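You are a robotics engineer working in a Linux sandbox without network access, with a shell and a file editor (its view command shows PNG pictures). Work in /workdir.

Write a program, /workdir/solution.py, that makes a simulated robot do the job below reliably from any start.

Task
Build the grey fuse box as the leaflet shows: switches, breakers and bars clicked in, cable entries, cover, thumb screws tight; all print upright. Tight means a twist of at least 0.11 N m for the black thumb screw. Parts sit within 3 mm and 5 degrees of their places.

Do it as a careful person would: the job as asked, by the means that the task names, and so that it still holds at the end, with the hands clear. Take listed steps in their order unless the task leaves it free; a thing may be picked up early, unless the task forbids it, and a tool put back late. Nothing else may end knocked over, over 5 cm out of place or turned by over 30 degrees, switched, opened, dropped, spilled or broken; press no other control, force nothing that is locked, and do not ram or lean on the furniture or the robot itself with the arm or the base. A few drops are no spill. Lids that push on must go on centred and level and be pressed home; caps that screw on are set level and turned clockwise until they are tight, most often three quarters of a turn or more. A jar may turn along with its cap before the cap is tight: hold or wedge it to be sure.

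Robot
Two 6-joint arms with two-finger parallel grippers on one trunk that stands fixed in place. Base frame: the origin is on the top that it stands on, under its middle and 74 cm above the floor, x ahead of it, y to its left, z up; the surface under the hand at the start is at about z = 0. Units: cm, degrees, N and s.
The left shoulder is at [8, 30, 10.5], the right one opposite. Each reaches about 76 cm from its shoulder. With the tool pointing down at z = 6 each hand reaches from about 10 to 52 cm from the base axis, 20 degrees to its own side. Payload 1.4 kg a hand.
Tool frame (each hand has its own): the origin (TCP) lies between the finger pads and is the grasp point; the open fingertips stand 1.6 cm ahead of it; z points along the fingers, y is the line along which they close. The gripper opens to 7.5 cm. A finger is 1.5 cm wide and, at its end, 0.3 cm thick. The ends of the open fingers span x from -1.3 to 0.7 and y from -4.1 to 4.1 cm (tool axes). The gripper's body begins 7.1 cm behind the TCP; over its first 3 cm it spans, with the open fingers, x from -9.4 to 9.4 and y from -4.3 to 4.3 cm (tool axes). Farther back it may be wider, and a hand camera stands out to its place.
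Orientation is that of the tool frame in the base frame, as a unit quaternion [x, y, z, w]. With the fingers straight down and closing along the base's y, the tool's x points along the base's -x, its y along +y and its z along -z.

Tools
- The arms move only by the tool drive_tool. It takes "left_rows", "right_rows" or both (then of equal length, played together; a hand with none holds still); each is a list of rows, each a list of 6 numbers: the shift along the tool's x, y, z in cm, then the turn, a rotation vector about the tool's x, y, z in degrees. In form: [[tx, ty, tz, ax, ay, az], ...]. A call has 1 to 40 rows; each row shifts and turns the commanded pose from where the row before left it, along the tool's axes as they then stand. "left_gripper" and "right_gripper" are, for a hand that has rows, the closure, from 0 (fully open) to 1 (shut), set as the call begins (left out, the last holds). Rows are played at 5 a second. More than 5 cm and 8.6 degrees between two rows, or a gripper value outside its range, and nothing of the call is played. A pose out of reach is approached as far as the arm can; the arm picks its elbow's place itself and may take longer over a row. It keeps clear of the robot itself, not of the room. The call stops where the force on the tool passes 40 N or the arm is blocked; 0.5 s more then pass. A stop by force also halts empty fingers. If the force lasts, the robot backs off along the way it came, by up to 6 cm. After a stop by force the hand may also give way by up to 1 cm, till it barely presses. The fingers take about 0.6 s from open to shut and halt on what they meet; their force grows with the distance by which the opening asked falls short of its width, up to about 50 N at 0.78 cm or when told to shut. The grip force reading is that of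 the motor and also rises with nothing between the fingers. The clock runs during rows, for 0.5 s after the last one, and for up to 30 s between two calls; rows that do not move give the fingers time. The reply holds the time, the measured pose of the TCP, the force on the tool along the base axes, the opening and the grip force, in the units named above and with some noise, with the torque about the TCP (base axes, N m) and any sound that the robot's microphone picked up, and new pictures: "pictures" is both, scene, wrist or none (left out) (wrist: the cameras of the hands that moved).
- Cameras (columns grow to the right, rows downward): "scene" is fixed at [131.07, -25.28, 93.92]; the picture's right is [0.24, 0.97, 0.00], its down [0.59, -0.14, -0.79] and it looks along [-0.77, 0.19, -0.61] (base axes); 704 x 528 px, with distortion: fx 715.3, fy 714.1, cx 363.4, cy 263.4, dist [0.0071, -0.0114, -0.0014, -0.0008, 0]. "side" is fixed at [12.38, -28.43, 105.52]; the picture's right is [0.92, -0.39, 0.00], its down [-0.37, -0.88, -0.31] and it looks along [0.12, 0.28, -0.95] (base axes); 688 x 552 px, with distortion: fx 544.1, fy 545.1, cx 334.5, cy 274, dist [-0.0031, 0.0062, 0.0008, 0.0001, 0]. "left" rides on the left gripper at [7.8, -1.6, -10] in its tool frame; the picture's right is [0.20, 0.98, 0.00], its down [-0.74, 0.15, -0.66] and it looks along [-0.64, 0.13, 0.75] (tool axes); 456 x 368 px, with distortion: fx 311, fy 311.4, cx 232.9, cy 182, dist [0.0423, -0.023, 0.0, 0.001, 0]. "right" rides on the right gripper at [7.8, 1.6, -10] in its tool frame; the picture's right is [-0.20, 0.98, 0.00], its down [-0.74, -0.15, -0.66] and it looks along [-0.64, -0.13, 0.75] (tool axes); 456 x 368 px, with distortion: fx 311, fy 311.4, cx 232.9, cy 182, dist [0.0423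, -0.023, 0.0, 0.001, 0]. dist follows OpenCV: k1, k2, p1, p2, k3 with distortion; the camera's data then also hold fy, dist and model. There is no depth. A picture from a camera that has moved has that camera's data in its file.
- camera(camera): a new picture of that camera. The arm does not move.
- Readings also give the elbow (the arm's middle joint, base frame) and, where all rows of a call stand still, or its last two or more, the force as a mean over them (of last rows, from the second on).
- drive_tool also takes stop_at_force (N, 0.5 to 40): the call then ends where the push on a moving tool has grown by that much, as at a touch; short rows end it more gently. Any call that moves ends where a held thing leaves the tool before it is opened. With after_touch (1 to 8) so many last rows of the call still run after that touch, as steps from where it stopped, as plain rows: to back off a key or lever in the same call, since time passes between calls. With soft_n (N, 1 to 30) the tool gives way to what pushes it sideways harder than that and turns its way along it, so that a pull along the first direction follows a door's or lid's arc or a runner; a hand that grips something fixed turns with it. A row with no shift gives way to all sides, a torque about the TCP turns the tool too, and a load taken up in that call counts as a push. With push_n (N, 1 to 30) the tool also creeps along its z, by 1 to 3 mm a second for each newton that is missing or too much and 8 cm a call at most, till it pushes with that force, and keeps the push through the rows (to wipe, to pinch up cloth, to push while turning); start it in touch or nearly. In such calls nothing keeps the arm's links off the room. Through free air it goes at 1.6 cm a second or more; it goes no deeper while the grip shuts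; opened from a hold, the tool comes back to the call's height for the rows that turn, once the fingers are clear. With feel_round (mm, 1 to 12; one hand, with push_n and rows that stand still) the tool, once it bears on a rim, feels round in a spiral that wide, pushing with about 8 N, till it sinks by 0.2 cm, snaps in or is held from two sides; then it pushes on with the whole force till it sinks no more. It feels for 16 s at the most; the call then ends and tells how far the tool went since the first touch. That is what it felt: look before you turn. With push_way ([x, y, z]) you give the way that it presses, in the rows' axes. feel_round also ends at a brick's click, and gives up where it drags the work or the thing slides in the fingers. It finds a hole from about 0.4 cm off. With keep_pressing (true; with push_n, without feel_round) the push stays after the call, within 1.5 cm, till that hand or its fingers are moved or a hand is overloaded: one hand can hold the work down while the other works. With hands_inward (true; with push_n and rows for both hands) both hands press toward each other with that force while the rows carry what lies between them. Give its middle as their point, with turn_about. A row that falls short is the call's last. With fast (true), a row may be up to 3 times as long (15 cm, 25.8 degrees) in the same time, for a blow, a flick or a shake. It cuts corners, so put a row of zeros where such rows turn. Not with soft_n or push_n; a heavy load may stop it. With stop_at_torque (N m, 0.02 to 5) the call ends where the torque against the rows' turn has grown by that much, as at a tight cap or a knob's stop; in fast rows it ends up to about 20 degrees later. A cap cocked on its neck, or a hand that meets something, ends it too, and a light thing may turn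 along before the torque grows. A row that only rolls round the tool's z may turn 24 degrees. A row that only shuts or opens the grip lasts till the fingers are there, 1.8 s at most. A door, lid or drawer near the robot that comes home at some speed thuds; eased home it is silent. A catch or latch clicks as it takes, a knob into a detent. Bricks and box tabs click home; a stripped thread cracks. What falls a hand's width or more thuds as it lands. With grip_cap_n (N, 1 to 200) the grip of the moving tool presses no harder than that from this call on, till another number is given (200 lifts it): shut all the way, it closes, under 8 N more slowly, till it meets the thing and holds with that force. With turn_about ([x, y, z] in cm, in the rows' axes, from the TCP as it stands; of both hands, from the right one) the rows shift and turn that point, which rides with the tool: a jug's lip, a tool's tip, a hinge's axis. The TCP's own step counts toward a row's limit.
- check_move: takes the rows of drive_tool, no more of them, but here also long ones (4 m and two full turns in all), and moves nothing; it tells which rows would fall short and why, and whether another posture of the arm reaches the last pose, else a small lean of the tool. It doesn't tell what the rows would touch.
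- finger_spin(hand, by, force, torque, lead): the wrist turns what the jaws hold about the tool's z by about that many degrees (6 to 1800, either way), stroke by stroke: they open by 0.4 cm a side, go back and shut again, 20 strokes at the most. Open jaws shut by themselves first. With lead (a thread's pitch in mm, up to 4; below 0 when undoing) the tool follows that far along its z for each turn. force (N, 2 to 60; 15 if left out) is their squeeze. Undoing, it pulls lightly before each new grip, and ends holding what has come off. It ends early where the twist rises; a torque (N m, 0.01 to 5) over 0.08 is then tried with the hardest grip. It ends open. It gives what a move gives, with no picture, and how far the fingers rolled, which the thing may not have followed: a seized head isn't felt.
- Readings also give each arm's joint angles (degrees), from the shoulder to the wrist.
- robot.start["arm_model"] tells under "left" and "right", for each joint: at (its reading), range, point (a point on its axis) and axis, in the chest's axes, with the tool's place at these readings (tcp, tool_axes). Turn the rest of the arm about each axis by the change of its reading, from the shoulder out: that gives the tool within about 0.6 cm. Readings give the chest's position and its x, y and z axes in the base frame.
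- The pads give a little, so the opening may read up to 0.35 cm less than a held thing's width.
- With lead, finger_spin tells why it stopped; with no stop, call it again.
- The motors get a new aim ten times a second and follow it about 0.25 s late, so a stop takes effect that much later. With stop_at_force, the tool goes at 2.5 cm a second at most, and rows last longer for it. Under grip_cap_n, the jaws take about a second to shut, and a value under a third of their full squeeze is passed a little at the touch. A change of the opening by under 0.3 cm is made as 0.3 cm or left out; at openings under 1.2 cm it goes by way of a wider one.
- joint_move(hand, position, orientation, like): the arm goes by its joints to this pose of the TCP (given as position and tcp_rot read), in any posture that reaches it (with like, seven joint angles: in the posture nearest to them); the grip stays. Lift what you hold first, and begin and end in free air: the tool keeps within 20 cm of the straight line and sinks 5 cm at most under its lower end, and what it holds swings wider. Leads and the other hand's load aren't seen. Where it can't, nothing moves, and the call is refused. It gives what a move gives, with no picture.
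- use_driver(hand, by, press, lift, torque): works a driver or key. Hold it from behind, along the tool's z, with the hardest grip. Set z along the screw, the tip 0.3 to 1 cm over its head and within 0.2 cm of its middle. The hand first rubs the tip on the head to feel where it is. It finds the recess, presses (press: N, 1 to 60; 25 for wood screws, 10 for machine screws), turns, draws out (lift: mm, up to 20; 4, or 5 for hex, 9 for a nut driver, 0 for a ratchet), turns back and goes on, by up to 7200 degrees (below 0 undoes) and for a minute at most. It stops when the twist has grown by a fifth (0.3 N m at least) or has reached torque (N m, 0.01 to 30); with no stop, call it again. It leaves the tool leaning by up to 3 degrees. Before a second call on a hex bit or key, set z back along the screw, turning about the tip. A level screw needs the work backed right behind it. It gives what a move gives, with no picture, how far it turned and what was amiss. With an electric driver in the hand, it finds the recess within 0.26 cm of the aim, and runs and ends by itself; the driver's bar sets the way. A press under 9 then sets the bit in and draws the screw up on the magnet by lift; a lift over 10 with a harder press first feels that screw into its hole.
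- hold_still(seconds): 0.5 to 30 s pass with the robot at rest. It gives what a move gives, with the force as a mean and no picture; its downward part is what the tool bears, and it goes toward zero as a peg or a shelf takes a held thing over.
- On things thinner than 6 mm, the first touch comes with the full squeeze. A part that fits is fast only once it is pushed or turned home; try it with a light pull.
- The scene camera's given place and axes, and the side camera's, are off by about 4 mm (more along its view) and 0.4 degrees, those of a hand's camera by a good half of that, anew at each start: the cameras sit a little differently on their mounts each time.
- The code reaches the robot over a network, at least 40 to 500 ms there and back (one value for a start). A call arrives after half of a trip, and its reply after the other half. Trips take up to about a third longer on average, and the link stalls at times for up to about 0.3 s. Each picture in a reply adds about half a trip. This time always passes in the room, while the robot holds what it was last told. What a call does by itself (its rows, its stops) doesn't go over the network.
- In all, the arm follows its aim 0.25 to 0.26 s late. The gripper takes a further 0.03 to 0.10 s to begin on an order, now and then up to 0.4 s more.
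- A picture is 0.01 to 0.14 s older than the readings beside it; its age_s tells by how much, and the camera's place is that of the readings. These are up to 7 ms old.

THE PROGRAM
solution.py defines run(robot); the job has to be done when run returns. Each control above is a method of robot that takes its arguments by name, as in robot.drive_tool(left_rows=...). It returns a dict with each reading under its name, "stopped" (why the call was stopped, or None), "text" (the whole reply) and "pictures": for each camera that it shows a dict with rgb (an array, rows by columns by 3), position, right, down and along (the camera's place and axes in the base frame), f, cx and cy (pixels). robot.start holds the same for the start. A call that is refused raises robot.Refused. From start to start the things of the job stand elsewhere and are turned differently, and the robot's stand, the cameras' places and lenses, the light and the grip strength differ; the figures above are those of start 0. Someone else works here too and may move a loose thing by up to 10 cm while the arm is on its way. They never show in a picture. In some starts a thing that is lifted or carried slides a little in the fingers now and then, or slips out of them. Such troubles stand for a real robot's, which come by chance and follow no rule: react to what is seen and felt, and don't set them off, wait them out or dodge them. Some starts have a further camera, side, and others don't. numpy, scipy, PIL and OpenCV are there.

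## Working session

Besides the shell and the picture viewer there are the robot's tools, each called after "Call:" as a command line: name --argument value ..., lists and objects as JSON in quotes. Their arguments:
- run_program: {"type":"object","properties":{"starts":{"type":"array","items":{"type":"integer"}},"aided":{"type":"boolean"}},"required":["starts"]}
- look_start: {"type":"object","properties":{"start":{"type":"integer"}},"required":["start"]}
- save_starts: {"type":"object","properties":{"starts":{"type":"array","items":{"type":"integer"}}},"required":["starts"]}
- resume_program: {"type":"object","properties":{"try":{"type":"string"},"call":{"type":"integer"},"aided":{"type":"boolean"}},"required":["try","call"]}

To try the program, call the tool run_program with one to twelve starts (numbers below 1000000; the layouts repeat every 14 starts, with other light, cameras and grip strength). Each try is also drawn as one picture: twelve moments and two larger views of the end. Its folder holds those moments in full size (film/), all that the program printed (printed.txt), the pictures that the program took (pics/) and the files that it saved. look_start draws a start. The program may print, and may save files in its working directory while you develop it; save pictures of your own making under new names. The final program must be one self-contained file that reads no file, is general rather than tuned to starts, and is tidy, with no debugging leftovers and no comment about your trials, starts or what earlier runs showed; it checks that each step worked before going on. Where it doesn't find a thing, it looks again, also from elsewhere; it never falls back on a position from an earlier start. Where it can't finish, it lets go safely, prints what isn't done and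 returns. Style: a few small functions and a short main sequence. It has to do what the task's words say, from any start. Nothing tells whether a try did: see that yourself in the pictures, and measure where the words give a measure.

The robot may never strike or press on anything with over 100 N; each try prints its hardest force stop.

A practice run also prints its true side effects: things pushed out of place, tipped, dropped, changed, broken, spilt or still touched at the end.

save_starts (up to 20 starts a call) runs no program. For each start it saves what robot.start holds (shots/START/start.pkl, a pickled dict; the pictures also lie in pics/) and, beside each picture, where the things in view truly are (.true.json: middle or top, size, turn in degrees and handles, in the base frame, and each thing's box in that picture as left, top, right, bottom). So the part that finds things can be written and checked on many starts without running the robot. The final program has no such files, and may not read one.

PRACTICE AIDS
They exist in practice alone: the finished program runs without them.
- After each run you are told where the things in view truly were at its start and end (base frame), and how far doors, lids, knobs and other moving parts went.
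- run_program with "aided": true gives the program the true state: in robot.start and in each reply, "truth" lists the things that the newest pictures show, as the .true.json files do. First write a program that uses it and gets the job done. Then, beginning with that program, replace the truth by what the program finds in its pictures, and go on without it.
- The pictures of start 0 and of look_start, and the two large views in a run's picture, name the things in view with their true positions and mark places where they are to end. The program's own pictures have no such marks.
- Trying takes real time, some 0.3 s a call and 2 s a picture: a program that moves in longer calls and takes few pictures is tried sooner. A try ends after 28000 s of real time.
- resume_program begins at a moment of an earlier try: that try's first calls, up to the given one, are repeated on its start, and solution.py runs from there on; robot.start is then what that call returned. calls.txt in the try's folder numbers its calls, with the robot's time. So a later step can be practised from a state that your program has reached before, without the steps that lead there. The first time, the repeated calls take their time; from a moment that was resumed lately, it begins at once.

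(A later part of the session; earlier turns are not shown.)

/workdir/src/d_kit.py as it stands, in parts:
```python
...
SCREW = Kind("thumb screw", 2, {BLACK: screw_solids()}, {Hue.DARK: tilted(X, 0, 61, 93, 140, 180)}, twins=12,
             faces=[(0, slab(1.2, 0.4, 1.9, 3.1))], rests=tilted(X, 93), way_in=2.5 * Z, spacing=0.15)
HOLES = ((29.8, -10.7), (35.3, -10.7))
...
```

```bash
cd /workdir; cat src/i_job.py; cat dev/exp3.py dev/rig.py solution.py dev/build.sh
```

```text
# ---------------------------------------------------------------- handling parts

UNKNOWN = Shape([(block(8, 58, -46, 48, 0, 9.3), GREY), (prism(1, -34, 20, [(50, 0), (64, 27), (80, 27), (80, 0)]), GREY)], 5)
HOME = {"left": np.array([20, -25, 105, 70, 0, 0]), "right": np.array([-20, -25, 105, 70, 0, 0])}
SURVEY = {"left": [(30, 36), (46, 36), (48, 20), (30, 20), (36, 3), (47, 4), (26, 2), (14, 14), (12, 0)],
          "right": [(16, -35), (30, -30), (44, -26), (52, -10), (34, 0), (24, -8), (20, -22), (12, -10)]}
SLIDES = [(0, 0, 0), (0, 0.5, 0), (0.5, 0, 0), (-0.5, 0, 0), (0, 0, 12), (0, 0, -12), (0.5, 0.5, 0), (-0.5, 0.5, 0), (0, 1, 0), (0, -0.5, 0)]


class Fitter:
    """Both arms and what they know of the bench."""

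    def __init__(self, robot):
        self.arms = [Arm(robot, side) for side in SHOULDER]
        relief, views = Relief([(UNKNOWN, pose()), (STAND, pose())]), []
        for arm in self.arms:
            arm.play(forward(arm.shoulder, sweep(arm, arm.q, raised(arm, arm.q, 6))))
            arm.travel(HOME[arm.side], relief)
        for arm in self.arms:
            views += [self.look_at(arm, np.r_[spot, 2], 31, relief) for spot in SURVEY[arm.side]]
            for count in range(3):
                views.append(self.look_at(arm, np.array([36, 1, 2]), 28, relief, views[len(views) - count:]))
        self.bench = Bench(calibrate(self.arms, views), views)
        self.bench.search(views)

    def move(self, arm, goal, relief, **options):
        """Takes one arm to a posture, once the other is out of the way."""
        for other in self.arms:
            if other is not arm and np.abs(other.q - HOME[other.side]).max() > 12:
                other.travel(HOME[other.side], relief)
        arm.travel(goal, relief, **options)

    def look_at(self, arm, target, distance, relief, earlier=()):
        goal = next(viewpoints(arm, target, distance, relief, earlier), None)
        if goal is None:
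            raise Trouble("no clear place to look from")
        self.move(arm, goal, relief, opening=OPENING)
        return arm.look()

    def look_round(self, target, distance, count):
        arm, views, relief = self.arms[int(target[1] < 0)], [], self.bench.relief()
        for _ in range(count):
            views.append(self.look_at(arm, target, distance, relief, views))
        return views

    def examine(self, part):
        """Looks closely at a part from two sides; if it is not there, looks for it nearby."""
        views = self.look_round(part.centre, 16 + part.kind.shape.radius, 2)
        found = identify(views, part.kind, part.pose, self.bench.items(part), (1, 1, 0.4, 6, 6, 10))
        part.pose, part.colour, part.score = found.pose, found.colour, found.score
        if found.score < 0.4:
            self.bench.parts.remove(part)
            self.bench.search(views + self.look_round(part.centre, 30, 2))
        return found.score >= 0.4

    def find(self, kind, colour):
        """A loose part of this kind and colour, freshly seen."""
        for _ in range(8):
            loose = [part for part in self.bench.parts if part.kind is kind and not part.seated]
            part = max(loose, key=lambda part: (part.colour == colour) + part.score, default=None)
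            if part is None or part.colour != colour:
                self.bench.search([self.look_at(arm, np.r_[spot, 2], 31, self.bench.relief()) for arm in self.arms for spot in SURVEY[arm.side]])
            elif self.examine(part) and part.colour == colour:
                return part
        raise Trouble(f"no {kind.name} is to be found")

    def follow(self, view, part, spread=(0.5, 0.5, 0.3, 2, 2, 4), axes=np.eye(3)):
        """Brings a part's pose up to date with a view; gives the share of its edges that show where they should."""
        (part.pose,), score = fit([view], part.item, self.bench.items(part), spread, (12, 7, 4, 3, 2), axes)
        return score

    def pick(self, part, hold):
        arm, relative = hold.arm, inv(part.pose) @ hold.tool
        self.move(arm, posture(arm, hold.tool @ shift(z=-BACK_OFF)), self.bench.relief(), opening=hold.opening)
        for back in (2.2, 0):
            if self.follow(arm.look(), part) < 0.3:
                raise Trouble(f"the {part.kind.name} has moved")
            arm.steer(part.pose @ relative @ shift(z=-back), min(0.2, 0.5 * hold.play + 0.05))
        offset = twist(inv(part.pose @ relative) @ arm.tool)
        if norm(offset[:3]) > 0.5:
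            raise Trouble(f"the fingers met something beside the {part.kind.name}")
        arm.grip(0)
        offset *= (1, 0, 1, 0, 1, 0)
        self.held, self.gap = inv(hold.grip @ pose(turn(offset[3:]), offset[:3])), hold.width
        arm.play(forward(arm.shoulder, np.array([raised(arm, arm.q, height) for height in (0.7, 1.5, 3)])))
        self.check_hold(arm, part)

    def check_hold(self, arm, part):
        """Looks how the part lies between the fingers, where it may have slid."""
        if not -0.55 < arm.width - self.gap < 0.2:
            raise Trouble(f"the {part.kind.name} is not in the fingers")
        view, best = arm.look(), (-1, None)
        for x, z, swing in SLIDES:
            part.pose = arm.tool @ pose(turn(Y, swing), (x, 0, z + 1)) @ shift(z=-1) @ self.held
            best = max(best, (self.follow(view, part, (0.4, 0.06, 0.4, 1, 6, 1), arm.tool[:3, :3]), part.pose), key=lambda pair: pair[0])
            if best[0] > 0.62:
                break
        part.score, part.pose = best
        self.held = inv(arm.tool) @ part.pose
        return view

    def bring(self, arm, part, place):
        load = carry(self.held, part.kind.shape.points)
        self.move(arm, posture(arm, place @ inv(self.held)), self.bench.relief(part), load=load)

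    def let_go(self, arm, opening):
        arm.grip(opening)
        arm.play(forward(arm.shoulder, np.array([posture(arm, arm.tool @ shift(z=-back)) for back in (1, 2, 3, BACK_OFF)])))

    def park(self, part, hold):
        arm = hold.arm
        self.bring(arm, part, shift(z=2) @ hold.place)
        self.check_hold(arm, part)
        arm.steer(shift(z=-0.6) @ hold.place @ inv(self.held), give=0.8)
        part.pose = arm.tool @ self.held
        self.let_go(arm, hold.opening)

    def line_up(self, arm, part, seat, offset):
        """Sees the held part and the box in one picture, and steers the part to an offset from its seat."""
        self.follow(self.check_hold(arm, part), self.bench.box, (0.3, 0.3, 0.3, 0.5, 0.5, 0.7))
        return arm.steer(self.bench.box.pose @ seat @ pose(place=offset) @ inv(self.held), 0.1)

    def off_seat(self, arm, seat):
        return twist(inv(self.bench.box.pose @ seat) @ arm.tool @ self.held)

    def insert(self, part, hold):
        arm, way_in = hold.arm, np.array(part.kind.way_in)
        seat = inv(self.bench.box.pose) @ hold.place
        self.bring(arm, part, hold.place @ pose(place=way_in))
        arm.snapped = False
        for attempt in range(4):
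            for offset in ((way_in[2] - 0.4) * Z, 0 * Z):
                self.line_up(arm, part, seat, offset)
            print("   lowered", self.off_seat(arm, seat))
            if self.off_seat(arm, seat)[2] > 0.7:
                arm.feel(0.3)
                print("   felt", self.off_seat(arm, seat))
                arm.push((arm.tool @ self.held)[:3, 3], 3)
                arm.steer(self.bench.box.pose @ seat @ inv(self.held))
                print("   lowered again", self.off_seat(arm, seat))
            if self.off_seat(arm, seat)[2] < 0.7:
                break
            arm.steer(shift(z=0.6) @ arm.tool)
        for force in (14, 24, 34)[:3 if part.kind in (SWITCH, BREAKER, BAR) else 1]:
            if not arm.snapped:
                arm.push((arm.tool @ self.held)[:3, 3], force)
        print("   after press", arm.snapped, self.off_seat(arm, seat))
        part.pose, part.seated = self.bench.box.pose @ seat, True
        self.let_go(arm, hold.opening)
        self.follow(arm.look(), part)
        part.pose = self.bench.box.pose @ seat

    def mount(self, kind, colour, seat):
        for _ in range(10):
            part, arm = self.find(kind, colour), None
            try:
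                seats = self.bench.box.pose @ seat @ kind.twins
                hold = plan(self.bench, self.arms, part, seats)[0]
                arm = hold.arm
                self.pick(part, hold)
                hold = plan(self.bench, self.arms, part, seats, arm)[0]
                if hold.seat:
                    return self.insert(part, hold)
                self.park(part, hold)
            except Trouble as trouble:
                print("Trouble:", trouble)
                if arm:
                    self.let_go(arm, max(arm.width, 3))


MODULES = ((SWITCH, RED, -6.3), (SWITCH, BLACK, -2.7), *((BREAKER, BLUE if slot < 3 else YELLOW, 1.8 * slot) for slot in range(5)))
STEPS = ([(kind, colour, shift(x, 0, 0.7)) for kind, colour, x in MODULES] + [(BAR, colour, shift(x, 6.7, 0.4)) for colour, x in SOCKETS.items()]
         + [(ENTRY, BLACK, shift(x, -9.35, 0.8)) for x in (-4, 4)] + [(COVER, WHITE, shift(z=3.6))] + [(SCREW, BLACK, shift(*post, 4.8)) for post in POSTS])
from rig import *
def run(robot):
    robot=begin(robot); F=restore(robot,'/workdir/runs/013_start1',256); B=F.bench
    for step in STEPS[6:12]:
        try: F.mount(*step)
        except Exception: traceback.print_exc(limit=-2,file=sys.stdout)
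    checkpoint(F,'cover on')
"""dev harness: logging robot proxy, checkpoints, snapshots"""
from data import *
import core,sys,os,re,traceback
K={k.name:k for k in NAME.values()}
G=NS(n=0,last=None,F=None,truth=[],verbose=2,quiet=0,pic=0)
def sounds(r):
    t=' '.join(l for l in r['text'].split('\n') if not re.match(r'time_s|left_|right_|chest|(left|right) joints allow|stops so far',l))
    return re.sub(r' \((left|right) hand\): the force on the tool changed by as much as was asked.*?(?=heard|$)',' (touch) ',t)[:420]
class Proxy:
    def __init__(s,robot): s.r=robot; s.start=robot.start; s.Refused=robot.Refused
    def __getattr__(s,name):
        f=getattr(s.r,name)
        def call(**k):
            r=f(**k); G.n+=1
            if r.get('truth'): G.truth=r['truth']
            if name not in('camera','check_move'):
                G.last=r; G.lastn=G.n
                side='right' if 'right_rows' in k or k.get('hand')=='right' else 'left'
                snd=sounds(r)
                if G.verbose>1 or snd or r['stopped']:
                    o={a:b for a,b in k.items() if not a.endswith('_rows')}; rows=np.array(k.get(side+'_rows',np.zeros((0,6))))
                    print('   #%d %.0fs %s%d'%(G.n,r['time_s'],side[0],len(rows)),rows.sum(0)[:3],o or '','at',np.array(r[side+'_position']),'F',np.array(r[side+'_ft_force']),'w',r[side+'_gripper_width'],snd)
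            return r
        return call
def state(F):
    B=F.bench
    return dict(arms=[{k:v for k,v in a.__dict__.items() if k not in('robot','reply')} for a in F.arms],box=B.box.pose,parts=[(p.kind.name,p.colour,p.pose,p.score,p.seated) for p in B.parts],
      rest={k:v for k,v in F.__dict__.items() if k not in('arms','bench')},ground=getattr(B,'origin',B.box.pose),dir=G.dir)
def checkpoint(F,tag=''):
    if not os.path.exists('around.npz'): np.savez_compressed('around.npz',s=F.bench.surroundings.astype(np.float32),g=F.bench.ground.height)
    pickle.dump(state(F),open('ck%04d.pkl'%G.lastn,'wb')); print('== ck',G.lastn,tag)
def restore(robot,d,n):
    D=pickle.load(open(f'{d}/ck{n:04d}.pkl','rb')); F=Fitter.__new__(Fitter); F.__dict__.update(D['rest']); F.arms=[]
    for a in D['arms']:
        A=Arm.__new__(Arm); A.snapped=False; A.__dict__.update(a); A.robot=robot; F.arms.append(A)
        if robot: A.take(robot.start)
    B=F.bench=Bench.__new__(Bench); Z_=np.load(d+'/around.npz'); B.surroundings=Z_['s']; B.ground=Relief([],Z_['g']); B.box=Part(BOX,GREY,D['box']); B.parts=[]
    for k,c,T,sc,se in D['parts']: p=Part(K[k],c,T,sc); p.seated=se; B.parts.append(p)
    G.n=G.lastn=n; G.F=F
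    return F
def look(self):
    r=self.robot.camera(camera=self.side); pic=dict(r['pictures'][self.side]); v=View(pic,self); v.n=G.n
    pic['rgb']=cv2.imencode('.jpg',pic['rgb'][...,::-1],[cv2.IMWRITE_JPEG_QUALITY,97,cv2.IMWRITE_JPEG_SAMPLING_FACTOR,cv2.IMWRITE_JPEG_SAMPLING_FACTOR_444])[1]
    pickle.dump(dict(side=self.side,reading=self.reading,width=self.width,mount=self.mount,offsets=self.offsets,shoulder=self.shoulder,pic=pic,truth=r.get('truth'),
        state=state(G.F) if G.F else None),open('v%04d.pkl'%G.n,'wb'))
    return v
def loadview(d,n):
    D=NS(**pickle.load(open(f'{d}/v{n:04d}.pkl','rb'))); a=Stub(); a.__dict__.update({k:getattr(D,k) for k in('side','reading','width','mount','offsets','shoulder')})
    D.pic['rgb']=cv2.imdecode(D.pic['rgb'],1)[...,::-1]; v=View(D.pic,a); v.n=n; v.D=D; return v
def desc(ch,kind): return ' | '.join('%s w%.1f (%.0f,%.0f t%.0f) T%.0f%s p%.1f'%(m.arm.side[0],m.width,*carry(m.place,kind.shape.centre)[:2],np.degrees(np.arccos(m.place[2,2].clip(-1,1))),np.degrees(np.arccos(-m.tool[2,2].clip(-1,1))),' SK%d'%m.skew if m.skew else '',m.play) for m in ch)
def pname(p): return CN.get(p.colour,'')+' '+p.kind.name
def truth_of(p):
    T=[t for t in G.truth if kind_of(t) is p.kind]
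    if not T: return ''
    t=min(T,key=lambda t:norm(p.centre-t['centre'])); return 'TRUE %s %s y%d t%d'%(t['name'][:9],t['centre'],t['yaw'],t['tilt'])
_follow=Fitter.follow
def follow(self,view,part,*a,**k):
    old=part.pose; c=part.centre; sc=_follow(self,view,part,*a,**k)
    if not G.quiet: note(view,part,old,sc)
    return sc
def note(view,part,old,sc):
    print('  v%d fit %s %.2f at'%(view.n,pname(part),sc),part.centre,'moved',part.centre-carry(old,part.kind.shape.centre),angles(part.pose[:3,:3]@old[:3,:3].T).round(1),truth_of(part))
    pickle.dump((part.kind.name,part.colour,old,part.pose,sc),open('fits%04d.pkl'%view.n,'ab'))
_check=Fitter.check_hold
def check_hold(self,arm,part):
    old=arm.tool@self.held; G.quiet=1
    try: v=_check(self,arm,part)
    finally: G.quiet=0
    note(v,part,old,part.score); return v
_plan=core.plan
def plan(B,arms,part,*a):
    ch=_plan(B,arms,part,*a); print(' plan',pname(part),'c%.0f'%DEBUG[-1][-1],desc(ch,part.kind)); return ch
_examine=Fitter.examine
def examine(self,part):
    if G.last: checkpoint(self,pname(part))
    c=part.centre; r=_examine(self,part); print(' examined v%d'%G.n,pname(part),'%.2f'%part.score,part.centre,'moved',part.centre-c,'t%.0f'%np.degrees(np.arccos(part.pose[2,2].clip(-1,1))),truth_of(part)); return r
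def begin(robot):
    core.plan=plan; Fitter.check_hold=check_hold; Fitter.examine=examine
    sys.stdout=open('log.txt','w',buffering=1); G.dir=os.getcwd()
    Arm.look=look; Fitter.follow=follow
    return Proxy(robot)
import sys
sys.path.insert(0,'/workdir/dev')
def run(robot):
    import exp3; exp3.run(robot)
#!/bin/bash
cd /workdir/src; cat [a-z]_*.py > /workdir/dev/core.py
```

```bash
cd /workdir; bash dev/build.sh; cat dev/show.py dev/data.py
```

```text
"""show.py run n1 n2 ... : views with the fits made in them"""
from rig import *
def fits(d,n):
    out=[]
    if os.path.exists(f'{d}/fits{n:04d}.pkl'):
        f=open(f'{d}/fits{n:04d}.pkl','rb')
        while f.peek(1): out.append(pickle.load(f))
    return out
if __name__=='__main__':
    d=glob.glob('/workdir/runs/'+sys.argv[1]+'*')[0]; ims=[]; sc=float(os.environ.get('S',1.4))
    for n in map(int,sys.argv[2:]):
        v=loadview(d,n); v.rgb=255*(v.rgb/255)**.8; it=[(K[k].shapes[c],T) for k,c,_,T,_ in fits(d,n)]*(not os.environ.get('RAW'))
        st=v.D.state; oth=[(K[k].shapes[c],T) for k,c,T,_,se in st['parts'] if se] if st else []
        im=draw(v,it,[v.hand]+oth,sc); cv2.putText(im,str(n),(3,14),0,.5,(0,255,255),1); ims.append(im)
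    mont(ims,'/workdir/v/m.png',int(os.environ.get('C',2 if sc>1.1 else 3)),1)
from dv import *
STARTS=[112,114,115,116,117,119,120,121,122,123,124,125]
def tp(t): return pose(turn(Z,t['yaw']),np.array(t['centre'])-[0,0,t['size'][2]/2])
class Stub: adjust=Arm.adjust
def load(s,run='009'):
    A={};V=[]
    for f in sorted(glob.glob(f'/workdir/runs/{run}_start{s}/v*.pkl')):
        d=NS(**pickle.load(open(f,'rb')))
        if d.side not in A:
            a=A[d.side]=Stub(); a.side=d.side; a.offsets=np.zeros(6); a.mount=d.mount; a.shoulder=SHOULDER[d.side]; a.first=joints(a.shoulder,tool(SHOULDER[d.side]*[1,1,0]+[34,0,11]))
        a=A[d.side]; a.reading=d.reading; a.width=d.width
        v=View(d.pic,a); v.name=f'{s}:{f[-6:-4]}'; v.s=s; V.append(v)
    return list(A.values()),V
NAME={'grey fuse box':BOX,'white fuse box cover':COVER,'switch':SWITCH,'breaker':BREAKER,' bar':BAR,'entry':ENTRY,'screw':SCREW}
def kind_of(t): return next((k for n,k in NAME.items() if t['name'].endswith(n)),None)
def truebox(s): return tp([t for t in alltruth(s) if 'grey fuse' in t['name']][0])
def match(p,s,box=None):
    T=p.pose if box is None else truebox(s)@inv(box)@p.pose; c=carry(T,p.kind.shape.centre)
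    t=min([t for t in alltruth(s) if kind_of(t) is p.kind],key=lambda t:norm(c-t['centre']))
    return t,c-t['centre'],np.degrees(np.arccos(T[2,2])),np.degrees(np.arctan2(T[1,0],T[0,0]))
CN={RED:'red',BLACK:'black',BLUE:'blue',GREEN:'green',YELLOW:'yellow',WHITE:'white'}
```

Call:
resume_program --try "013_start1" --call 256 --aided true

```text
start 1: the program ran to its end; ended at 1638 s after 846 calls; force stops 1, the hardest at 44 N; side effects: unit breaker yellow on the floor; picture: runs/015_start1/film.png
truly, at the start (base frame, cm): black cable entry middle [22.5, -6.0, 2.6], turned -13.0 degrees; black cable entry middle [16.6, -5.3, 1.4], turned 131.0 degrees; white fuse box cover middle [39.5, -26.0, 3.3], turned -90.0 degrees; red main switch middle [41.5, 23.6, 5.0], turned -90.0 degrees; black trip switch middle [41.5, 16.6, 5.0], turned -90.0 degrees; blue circuit breaker middle [28.5, 15.6, 5.0], turned -90.0 degrees; blue circuit breaker middle [28.5, 25.2, 5.0], turned -90.0 degrees; blue circuit breaker middle [28.5, 30.0, 5.0], turned -90.0 degrees; yellow circuit breaker middle [28.5, 20.4, 5.0], turned -90.0 degrees; yellow circuit breaker middle [28.5, 34.8, 5.0], turned -90.0 degrees; blue neutral bar middle [49.7, 24.1, 1.9], turned -125.0 degrees; green earth bar middle [49.9, 33.3, 1.9], turned 3.0 degrees; black thumb screw middle [13.6, -12.1, 1.3], turned 14.0 degrees; black thumb screw middle [20.5, -24.2, 1.9], turned 28.0 degrees; grey fuse box middle [36.0, 0.0, 4.2], turned -90.0 degrees; fuse box kit board middle [36.0, 0.0, 1.5], turned -90.0 degrees
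truly, at the end (base frame, cm): black cable entry middle [24.3, 4.5, 1.9], turned -90.0 degrees; black cable entry middle [25.0, -4.5, 1.9], turned 90.0 degrees; white fuse box cover middle [36.0, 0.3, 7.1], turned -87.0 degrees; red main switch middle [35.8, 2.8, 5.7], turned -86.0 degrees; black trip switch middle [36.0, -0.8, 5.7], turned -87.0 degrees; blue circuit breaker middle [27.7, 11.7, 2.1], turned 75.0 degrees; blue circuit breaker middle [36.3, -3.5, 5.7], turned -86.0 degrees; blue circuit breaker middle [28.8, 34.9, 2.1], turned 168.0 degrees; yellow circuit breaker middle [27.1, 19.7, 2.1], turned 109.0 degrees; yellow circuit breaker middle [-45.3, 56.2, -73.1], turned -60.0 degrees; blue neutral bar middle [42.1, 5.1, 4.6], turned 95.0 degrees; green earth bar middle [42.8, -2.7, 3.4], turned -84.0 degrees; black thumb screw middle [13.6, -12.1, 1.3], turned 14.0 degrees; black thumb screw middle [20.4, -24.2, 1.9], turned 28.0 degrees; grey fuse box middle [36.2, -3.5, 4.2], turned -86.0 degrees; fuse box kit board middle [36.1, 0.0, 1.5], turned -90.0 degrees
```

```bash
cd /workdir; grep -E "plan|press|lowered|felt|heard|Trouble|Error|examined" runs/015_start1/log.txt | cut -c1-230 | head -120
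```

```text
 examined v264 blue breaker 0.00 [28.77 35.17  4.79] moved [0.21 0.26 0.09] t3 TRUE blue circ [28.7, 34.9, 2.1] y178 t90
    raise Trouble(f"no {kind.name} is to be found")
core.Trouble: no breaker is to be found
 examined v524 blue bar 0.00 [49.57 24.37  2.01] moved [-0.26  0.16  0.02] t90 TRUE green ear [49.9, 33.3, 1.9] y3 t90
 examined v528 blue bar 0.82 [40.48 27.    1.72] moved [ 0.09 -0.01 -0.21] t91 TRUE blue neut [40.1, 27.0, 1.9] y-126 t90
 plan blue bar c35 l w2.6 (40,27 t91) T30 p0.1 | l w2.6 (27,26 t90) T30 p0.2 | l w7.0 (27,26 t90) T50 p0.1 | l w7.0 (38,30 t0) T40 p0.1 | l w1.4 (38,30 t0) T10 p0.6 | l w1.4 (43,6 t0) T10 p0.1
 plan blue bar c30 l w2.7 (27,26 t90) T30 p0.2 | l w7.0 (27,26 t90) T50 p0.1 | l w7.0 (38,30 t0) T40 p0.1 | l w1.4 (38,30 t0) T10 p0.6 | l w1.4 (43,6 t0) T10 p0.1
 examined v560 blue bar 0.10 [27.12 26.71  3.12] moved [-0.2   0.08 -0.32] t87 TRUE blue neut [26.5, 26.6, 1.9] y-144 t90
 examined v564 blue bar 0.76 [26.52 27.07  1.96] moved [-0.32 -0.02  0.02] t90 TRUE blue neut [26.5, 26.6, 1.9] y-144 t90
 plan blue bar c24 l w7.0 (27,27 t90) T50 p0.1 | l w7.0 (27,26 t0) T40 p0.1 | l w1.4 (27,26 t0) T10 p0.6 | l w1.4 (43,6 t0) T10 p0.1
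 plan blue bar c16 l w7.1 (27,26 t0) T40 p0.2 | l w1.4 (27,26 t0) T10 p0.6 | l w1.4 (43,6 t0) T10 p0.1
 examined v596 blue bar 0.11 [27.38 26.6   4.03] moved [-0.18  0.05 -0.16] t4 TRUE blue neut [27.2, 26.4, 2.5] y118 t0
 examined v672 blue bar 0.49 [27.09 26.5   2.73] moved [-0.04  0.19  0.28] t1 TRUE blue neut [27.2, 26.4, 2.5] y118 t0
 plan blue bar c12 l w1.4 (27,27 t1) T9 p0.6 | l w1.4 (43,6 t0) T10 p0.1
 plan blue bar c10 l w1.5 (43,6 t0) T10 p0.1
   lowered [ 0.02  0.47  2.98  3.46  0.87 -0.34]
   felt [-0.09  0.62  2.93  4.86  0.38  0.2 ]
   lowered again [-0.1   0.59  3.08  4.36  0.22  0.31]
   lowered [ 0.11  0.51  3.    3.86 -0.46  0.18]
   felt [ 0.4   0.52  2.86  5.64 -1.03  0.85]
   lowered again [ 0.04  0.58  2.98  4.82 -0.53  0.93]
   lowered [ 0.06  0.54  2.79  3.34 -0.04  0.25]
   felt [ 0.33  0.57  2.68  6.08 -0.86  1.75]
   lowered again [ 0.07  0.63  2.82  4.99 -0.53  1.39]
   lowered [0.29 0.6  2.44 2.95 0.6  0.48]
   felt [0.52 0.62 2.32 4.57 0.02 2.14]
   lowered again [0.29 0.59 2.48 4.19 0.01 1.44]
   after press False [ 0.62  0.24  0.83  3.96  1.99 -0.36]
 examined v766 green bar 0.65 [50.19 33.64  1.93] moved [0.15 0.32 0.12] t92 TRUE green ear [50.0, 33.3, 1.9] y3 t90
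 plan green bar c33 l w7.0 (50,34 t92) T2 p0.2 | l w7.0 (45,32 t90) T0 p0.2 | l w7.0 (45,32 t90) T50 p0.1 | l w7.0 (38,30 t0) T40 p0.1 | l w1.4 (38,30 t0) T20 p0.6 | l w1.4 (43,-3 t1) T21 p0.1
 plan green bar c32 l w7.1 (45,32 t90) T0 p0.1 | l w7.0 (45,32 t90) T50 p0.1 | l w7.0 (38,30 t0) T40 p0.1 | l w1.4 (38,30 t0) T20 p0.6 | l w1.4 (43,-3 t1) T21 p0.1
 examined v799 green bar 0.77 [45.24 32.29  1.92] moved [0.05 0.34 0.04] t90 TRUE green ear [45.0, 32.0, 1.9] y-140 t90
 plan green bar c23 l w7.0 (45,32 t90) T50 p0.2 | l w7.0 (45,32 t0) T40 p0.1 | l w1.4 (45,32 t0) T20 p0.6 | l w1.4 (43,-3 t1) T21 p0.1
 plan green bar c19 l w7.1 (45,32 t0) T41 p0.1 | l w1.4 (45,32 t0) T20 p0.6 | l w1.4 (43,-3 t1) T21 p0.1
 examined v830 green bar 0.47 [45.14 32.09  2.54] moved [-0.07  0.03  0.34] t0 TRUE green ear [45.0, 32.1, 2.5] y21 t0
 plan green bar c13 l w1.4 (45,32 t0) T20 p0.6 | l w1.4 (43,-3 t1) T21 p0.1
 plan green bar c10 l w1.5 (43,-3 t1) T20 p0.1
   lowered [ 0.08  0.03  0.07  0.04  0.15 -0.04]
   after press False [ 0.07  0.09 -0.29 -0.17  0.23  0.15]
 examined v864 black cable entry 0.80 [22.6  -5.78  2.61] moved [0.09 0.03 0.13] t1 TRUE black cab [22.5, -6.0, 2.6] y-13 t0
 plan black cable entry c6 l w1.4 (23,-6 t1) T10 p0.6 | l w1.4 (27,4 t1) T11 p0.4
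 plan black cable entry c5 l w1.5 (27,4 t1) T11 p0.4
   lowered [ 0.04  0.14  2.28  0.84 -1.09 -0.16]
   felt [ 0.09  0.19  2.27  3.33 -2.55 -0.82]
   lowered again [-0.04  0.14  2.31  2.65 -1.57 -0.45]
   lowered [-0.13 -0.09  2.69  0.04 -0.06  0.35]
   felt [ 0.14 -0.14  2.11  2.1  -0.95 -0.09]
   lowered again [-0.08  0.04  2.17  2.42 -0.63 -0.06]
   lowered [-0.12 -0.06  2.18  0.04 -0.29  0.27]
   felt [ 0.04 -0.02  2.15  2.27 -1.43  0.66]
   lowered again [-0.17  0.06  2.19  2.19 -0.86  0.66]
   lowered [-0.22 -0.19  2.12 -0.28  0.3   0.31]
   felt [-0.06 -0.11  2.08  2.97 -1.81  0.19]
   lowered again [-0.13 -0.09  2.14  2.58 -1.07  0.01]
   after press False [-0.49 -0.53  2.11  1.22  0.15 -0.23]
 examined v956 black cable entry 0.66 [16.46 -5.29  1.5 ] moved [-0.19 -0.21  0.08] t0 TRUE black cab [16.6, -5.3, 1.4] y131 t0
 plan black cable entry c6 r w1.4 (16,-5 t0) T10 p0.6 | r w1.4 (26,-4 t1) T9 p0.4
 plan black cable entry c5 r w1.5 (26,-4 t1) T9 p0.4
   lowered [-0.06 -0.13  2.09 -0.04 -0.41 -0.02]
   felt [ 0.07 -0.19  2.03 -2.97 -3.17 -0.94]
   lowered again [ 0.1  -0.23  2.09 -2.44 -2.26 -0.62]
   lowered [ 0.07 -0.22  2.06 -0.67 -1.39 -0.17]
   felt [ 0.3  -0.15  1.96 -3.53 -2.53 -0.47]
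   lowered again [ 0.13 -0.29  2.05 -2.97 -1.61 -0.41]
   lowered [ 0.18 -0.03  2.21 -0.98 -0.76 -0.4 ]
   felt [ 0.17 -0.24  2.1  -3.86 -3.26 -0.56]
   lowered again [ 0.14 -0.27  2.16 -3.07 -1.94 -0.48]
   lowered [-0.02 -0.1   2.15 -0.09 -0.45 -0.11]
   felt [ 0.25 -0.21  2.1  -2.97 -3.29 -0.53]
   lowered again [ 0.23 -0.25  2.18 -2.51 -2.3  -0.39]
   after press False [-0.15  0.08  2.14 -1.21 -1.3  -0.53]
 examined v1046 white cover 0.86 [ 39.97 -26.98   3.24] moved [ 0.46 -0.95  0.  ] t0 TRUE white fus [39.9, -26.7, 3.3] y-89 t0
 plan white cover c7 r w1.0 (40,-27 t0) T10 p0.5 | r w1.0 (36,0 t1) T9 p0.5
 plan white cover c6 r w1.4 (36,0 t1) T10 p0.4
   lowered [-0.18  0.31  1.32  1.19  1.13  0.04]
   felt [-0.5   0.54  0.81  6.45  2.9   0.29]
   lowered again [-0.37  0.25  0.89  1.24  0.81  0.36]
   lowered [-0.01  0.25  1.69  0.93  0.95 -0.06]
   felt [-0.33  0.68  0.1   4.28  0.95  1.42]
   lowered again [-0.21  0.56  0.21  0.77  0.21  0.8 ]
   after press False [-0.36  0.36 -0.15  0.17  0.04  1.37]
```

View /workdir/runs/015_start1/film.png

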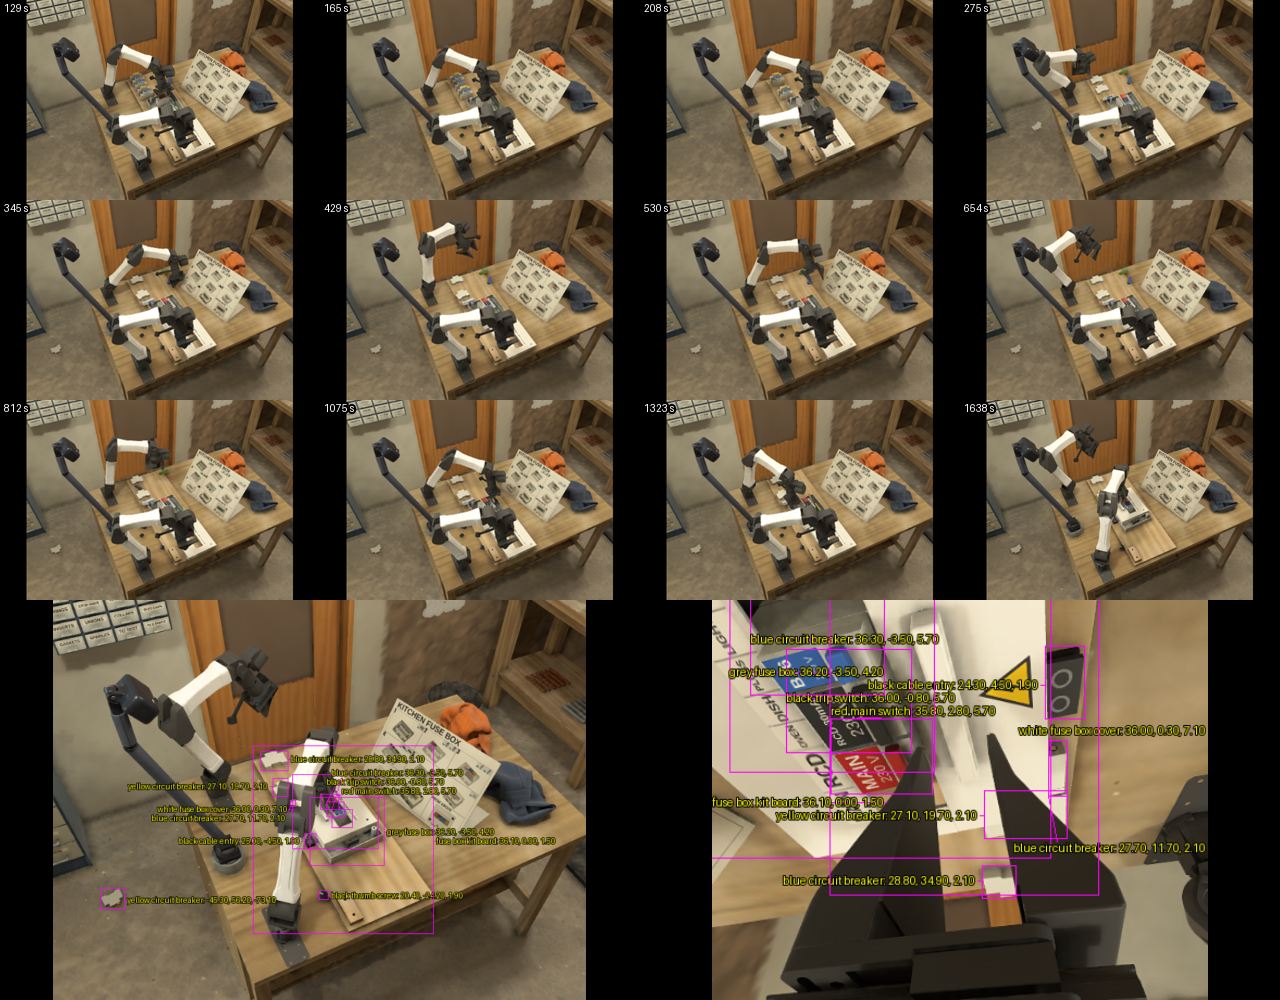

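```bash
cd /workdir
cat dev/pl.py; sed -i 's/faces=\[(0, slab(1.2, 0.4, 1.9, 3.1))\], rests=tilted(X, 93)/faces=[(0, slab(1.2, 0.4, 1.9, 3.1)), (0, slab(0.24, 0.3, 0, 1.5))], rests=tilted(X, 93)/' src/d_kit.py; bash dev/build.sh; K=screw dev/py dev/pl.py 112 114 115 116 117 119 120 121 122 123 124 125 2>&1 | cut -c1-220
```

```text
from detview import *
import os
for k in K.values():
    t=time.time(); g=grips(k) if k.faces else [[]]; print(k.name,len(g[0]),round(time.time()-t,1),end='; ')
print(len(hand_cloud('left',3.)),len(hand_cloud('left',3.,9)))
def desc(ch,kind): return ' | '.join('%s w%.1f (%.0f,%.0f t%.0f) T%.0f%s p%.1f'%(m.arm.side[0],m.width,*carry(m.place,kind.shape.centre)[:2],np.degrees(np.arccos(m.place[2,2].clip(-1,1))),np.degrees(np.arccos(-m.tool[2,2].clip(-1,1))),' SK%d'%m.skew if m.skew else '',m.play) for m in ch)
if __name__=='__main__':
  for s in map(int,sys.argv[1:]):
    A,V,B=loadbench(s)
    seats={SWITCH:(-2.7,0,.7),BREAKER:(3.6,0,.7),BAR:(2.8,6.7,.4),ENTRY:(4,-9.35,.8),COVER:(0,0,3.6),SCREW:(9.5,7,4.8)}
    done=0
    for p in sorted(B.parts,key=lambda p:list(seats).index(p.kind)):
        if p.kind.name[-5:] not in os.environ.get('K',p.kind.name) or p.kind is BREAKER and (done:=done+1)>1: B.parts.remove(p); continue
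        t=time.time()
        try:
            ch=plan(B,A,p,B.box.pose@pose(place=seats[p.kind])@p.kind.twins)
            print(s,p.kind.name[-6:],'%d/%d/%d c%.0f'%DEBUG[-1],'%.1fs'%(time.time()-t),desc(ch,p.kind))
        except Trouble as e: print(s,p.kind.name,p.centre,e,'%.1fs'%(time.time()-t))
        B.parts.remove(p)
box 0 0.0; cover 60 0.4; switch 364 1.7; breaker 446 0.9; bar 1946 0.5; cable entry 1944 1.7; thumb screw 734 0.3; 2374 146
112  screw 478/27493/2 c11 1.7s l w2.4 (7,2 t93) T33 p0.6 | l w2.4 (43,-9 t0) T60 p0.4
112  screw 490/30175/8 c21 1.8s l w0.5 (19,-18 t176) T41 p0.4 | l w0.5 (25,33 t93) T47 p0.4 | l w2.4 (25,33 t93) T43 p0.4 | l w2.4 (43,-9 t0) T50 p0.4
114  screw 480/30247/6 c12 1.5s r w2.4 (17,-16 t95) T35 p0.4 | r w2.4 (43,-9 t0) T60 p0.4
114  screw 490/29336/28 c17 1.5s r w2.4 (20,-17 t95) T47 SK-10 p0.2 | r w2.4 (43,-9 t0) T50 p0.2
115  screw 582/33760/9 c20 1.9s l w0.5 (15,-20 t179) T50 p0.6 | l w0.5 (27,36 t93) T37 p0.4 | l w2.4 (27,36 t93) T33 p0.6 | l w2.4 (38,-4 t0) T60 p0.4
116  screw 492/28942/4 c20 1.5s r w0.5 (21,-27 t178) T39 p0.4 | r w0.5 (26,21 t93) T47 p0.4 | l w2.4 (26,21 t93) T33 p0.6 | l w2.4 (43,-9 t0) T60 p0.4
117  screw 470/29645/2 c12 1.4s r w2.4 (24,-25 t94) T34 p0.4 | r w2.4 (43,-9 t0) T60 p0.4
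117  screw 492/29466/12 c17 1.5s r w2.4 (20,-3 t93) T33 p0.1 | r w2.4 (43,-9 t0) T60 p0.2
119  screw 492/28480/20 c18 1.6s r w2.4 (25,-25 t95) T15 p0.2 | r w2.4 (38,-29 t93) T17 p0.6 | r w2.4 (38,-29 t93) T43 p0.4 | r w2.4 (43,-10 t0) T50 p0.4
119  screw 492/28389/2 c13 1.5s r w2.4 (22,-20 t100) T40 p0.2 | r w2.4 (43,-10 t0) T60 p0.4
120  screw 490/28579/74 c34 1.8s r w2.4 (21,-30 t98) T17 SK30 p0.1 | r w2.4 (26,-21 t93) T13 p0.6 | r w2.4 (26,-21 t93) T43 p0.4 | r w2.4 (43,-10 t0) T50 p0.4
120  screw 492/28954/34 c19 1.6s r w2.4 (19,-25 t92) T12 p0.2 | r w2.4 (38,-29 t93) T13 p0.6 | r w2.4 (38,-29 t93) T43 p0.4 | r w2.4 (43,-10 t0) T50 p0.4
121  screw 468/28247/10 c14 1.4s r w2.4 (26,-16 t95) T36 p0.1 | r w2.4 (43,-4 t0) T60 p0.4
121  screw 480/30501/12 c15 1.4s r w2.4 (20,-9 t93) T33 p0.1 | r w2.4 (43,-4 t0) T60 p0.4
122  screw 468/28774/2 c9 1.4s r w2.4 (15,-21 t63) T33 p0.4 | r w2.4 (43,-10 t0) T30 p0.6
122  screw 490/28795/6 c18 1.4s r w2.4 (18,-4 t95) T7 p0.2 | r w2.4 (31,-29 t93) T7 p0.6 | r w2.4 (31,-29 t93) T33 p0.4 | r w2.4 (43,-10 t0) T60 p0.4
123  screw 492/28109/34 c20 1.5s l w2.4 (21,-15 t98) T13 p0.1 | l w2.4 (18,14 t93) T17 p0.6 | r w2.4 (18,14 t93) T43 p0.4 | r w2.4 (43,-9 t0) T50 p0.6
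123  screw 492/29038/8 c17 1.4s r w2.4 (25,-17 t96) T4 p0.6 | r w2.4 (31,-28 t93) T7 p0.6 | r w2.4 (31,-28 t93) T33 p0.4 | r w2.4 (43,-9 t0) T60 p0.4
124  screw 492/29545/2 c12 1.5s r w2.4 (25,-17 t94) T44 p0.2 | r w2.4 (43,-9 t0) T50 p0.6
124  screw 492/29779/16 c18 1.5s r w0.5 (20,-19 t93) T8 p0.6 | r w0.5 (26,-21 t93) T7 p0.6 | r w2.4 (26,-21 t93) T43 p0.4 | r w2.4 (43,-9 t0) T50 p0.4
125  screw 608/35628/2 c12 1.8s r w2.4 (15,-7 t93) T33 p0.4 | r w2.4 (38,-4 t0) T60 p0.4
125  screw 608/34725/18 c15 1.8s l w2.4 (6,12 t94) T35 SK10 p0.2 | l w2.4 (38,-4 t0) T60 p0.4
```

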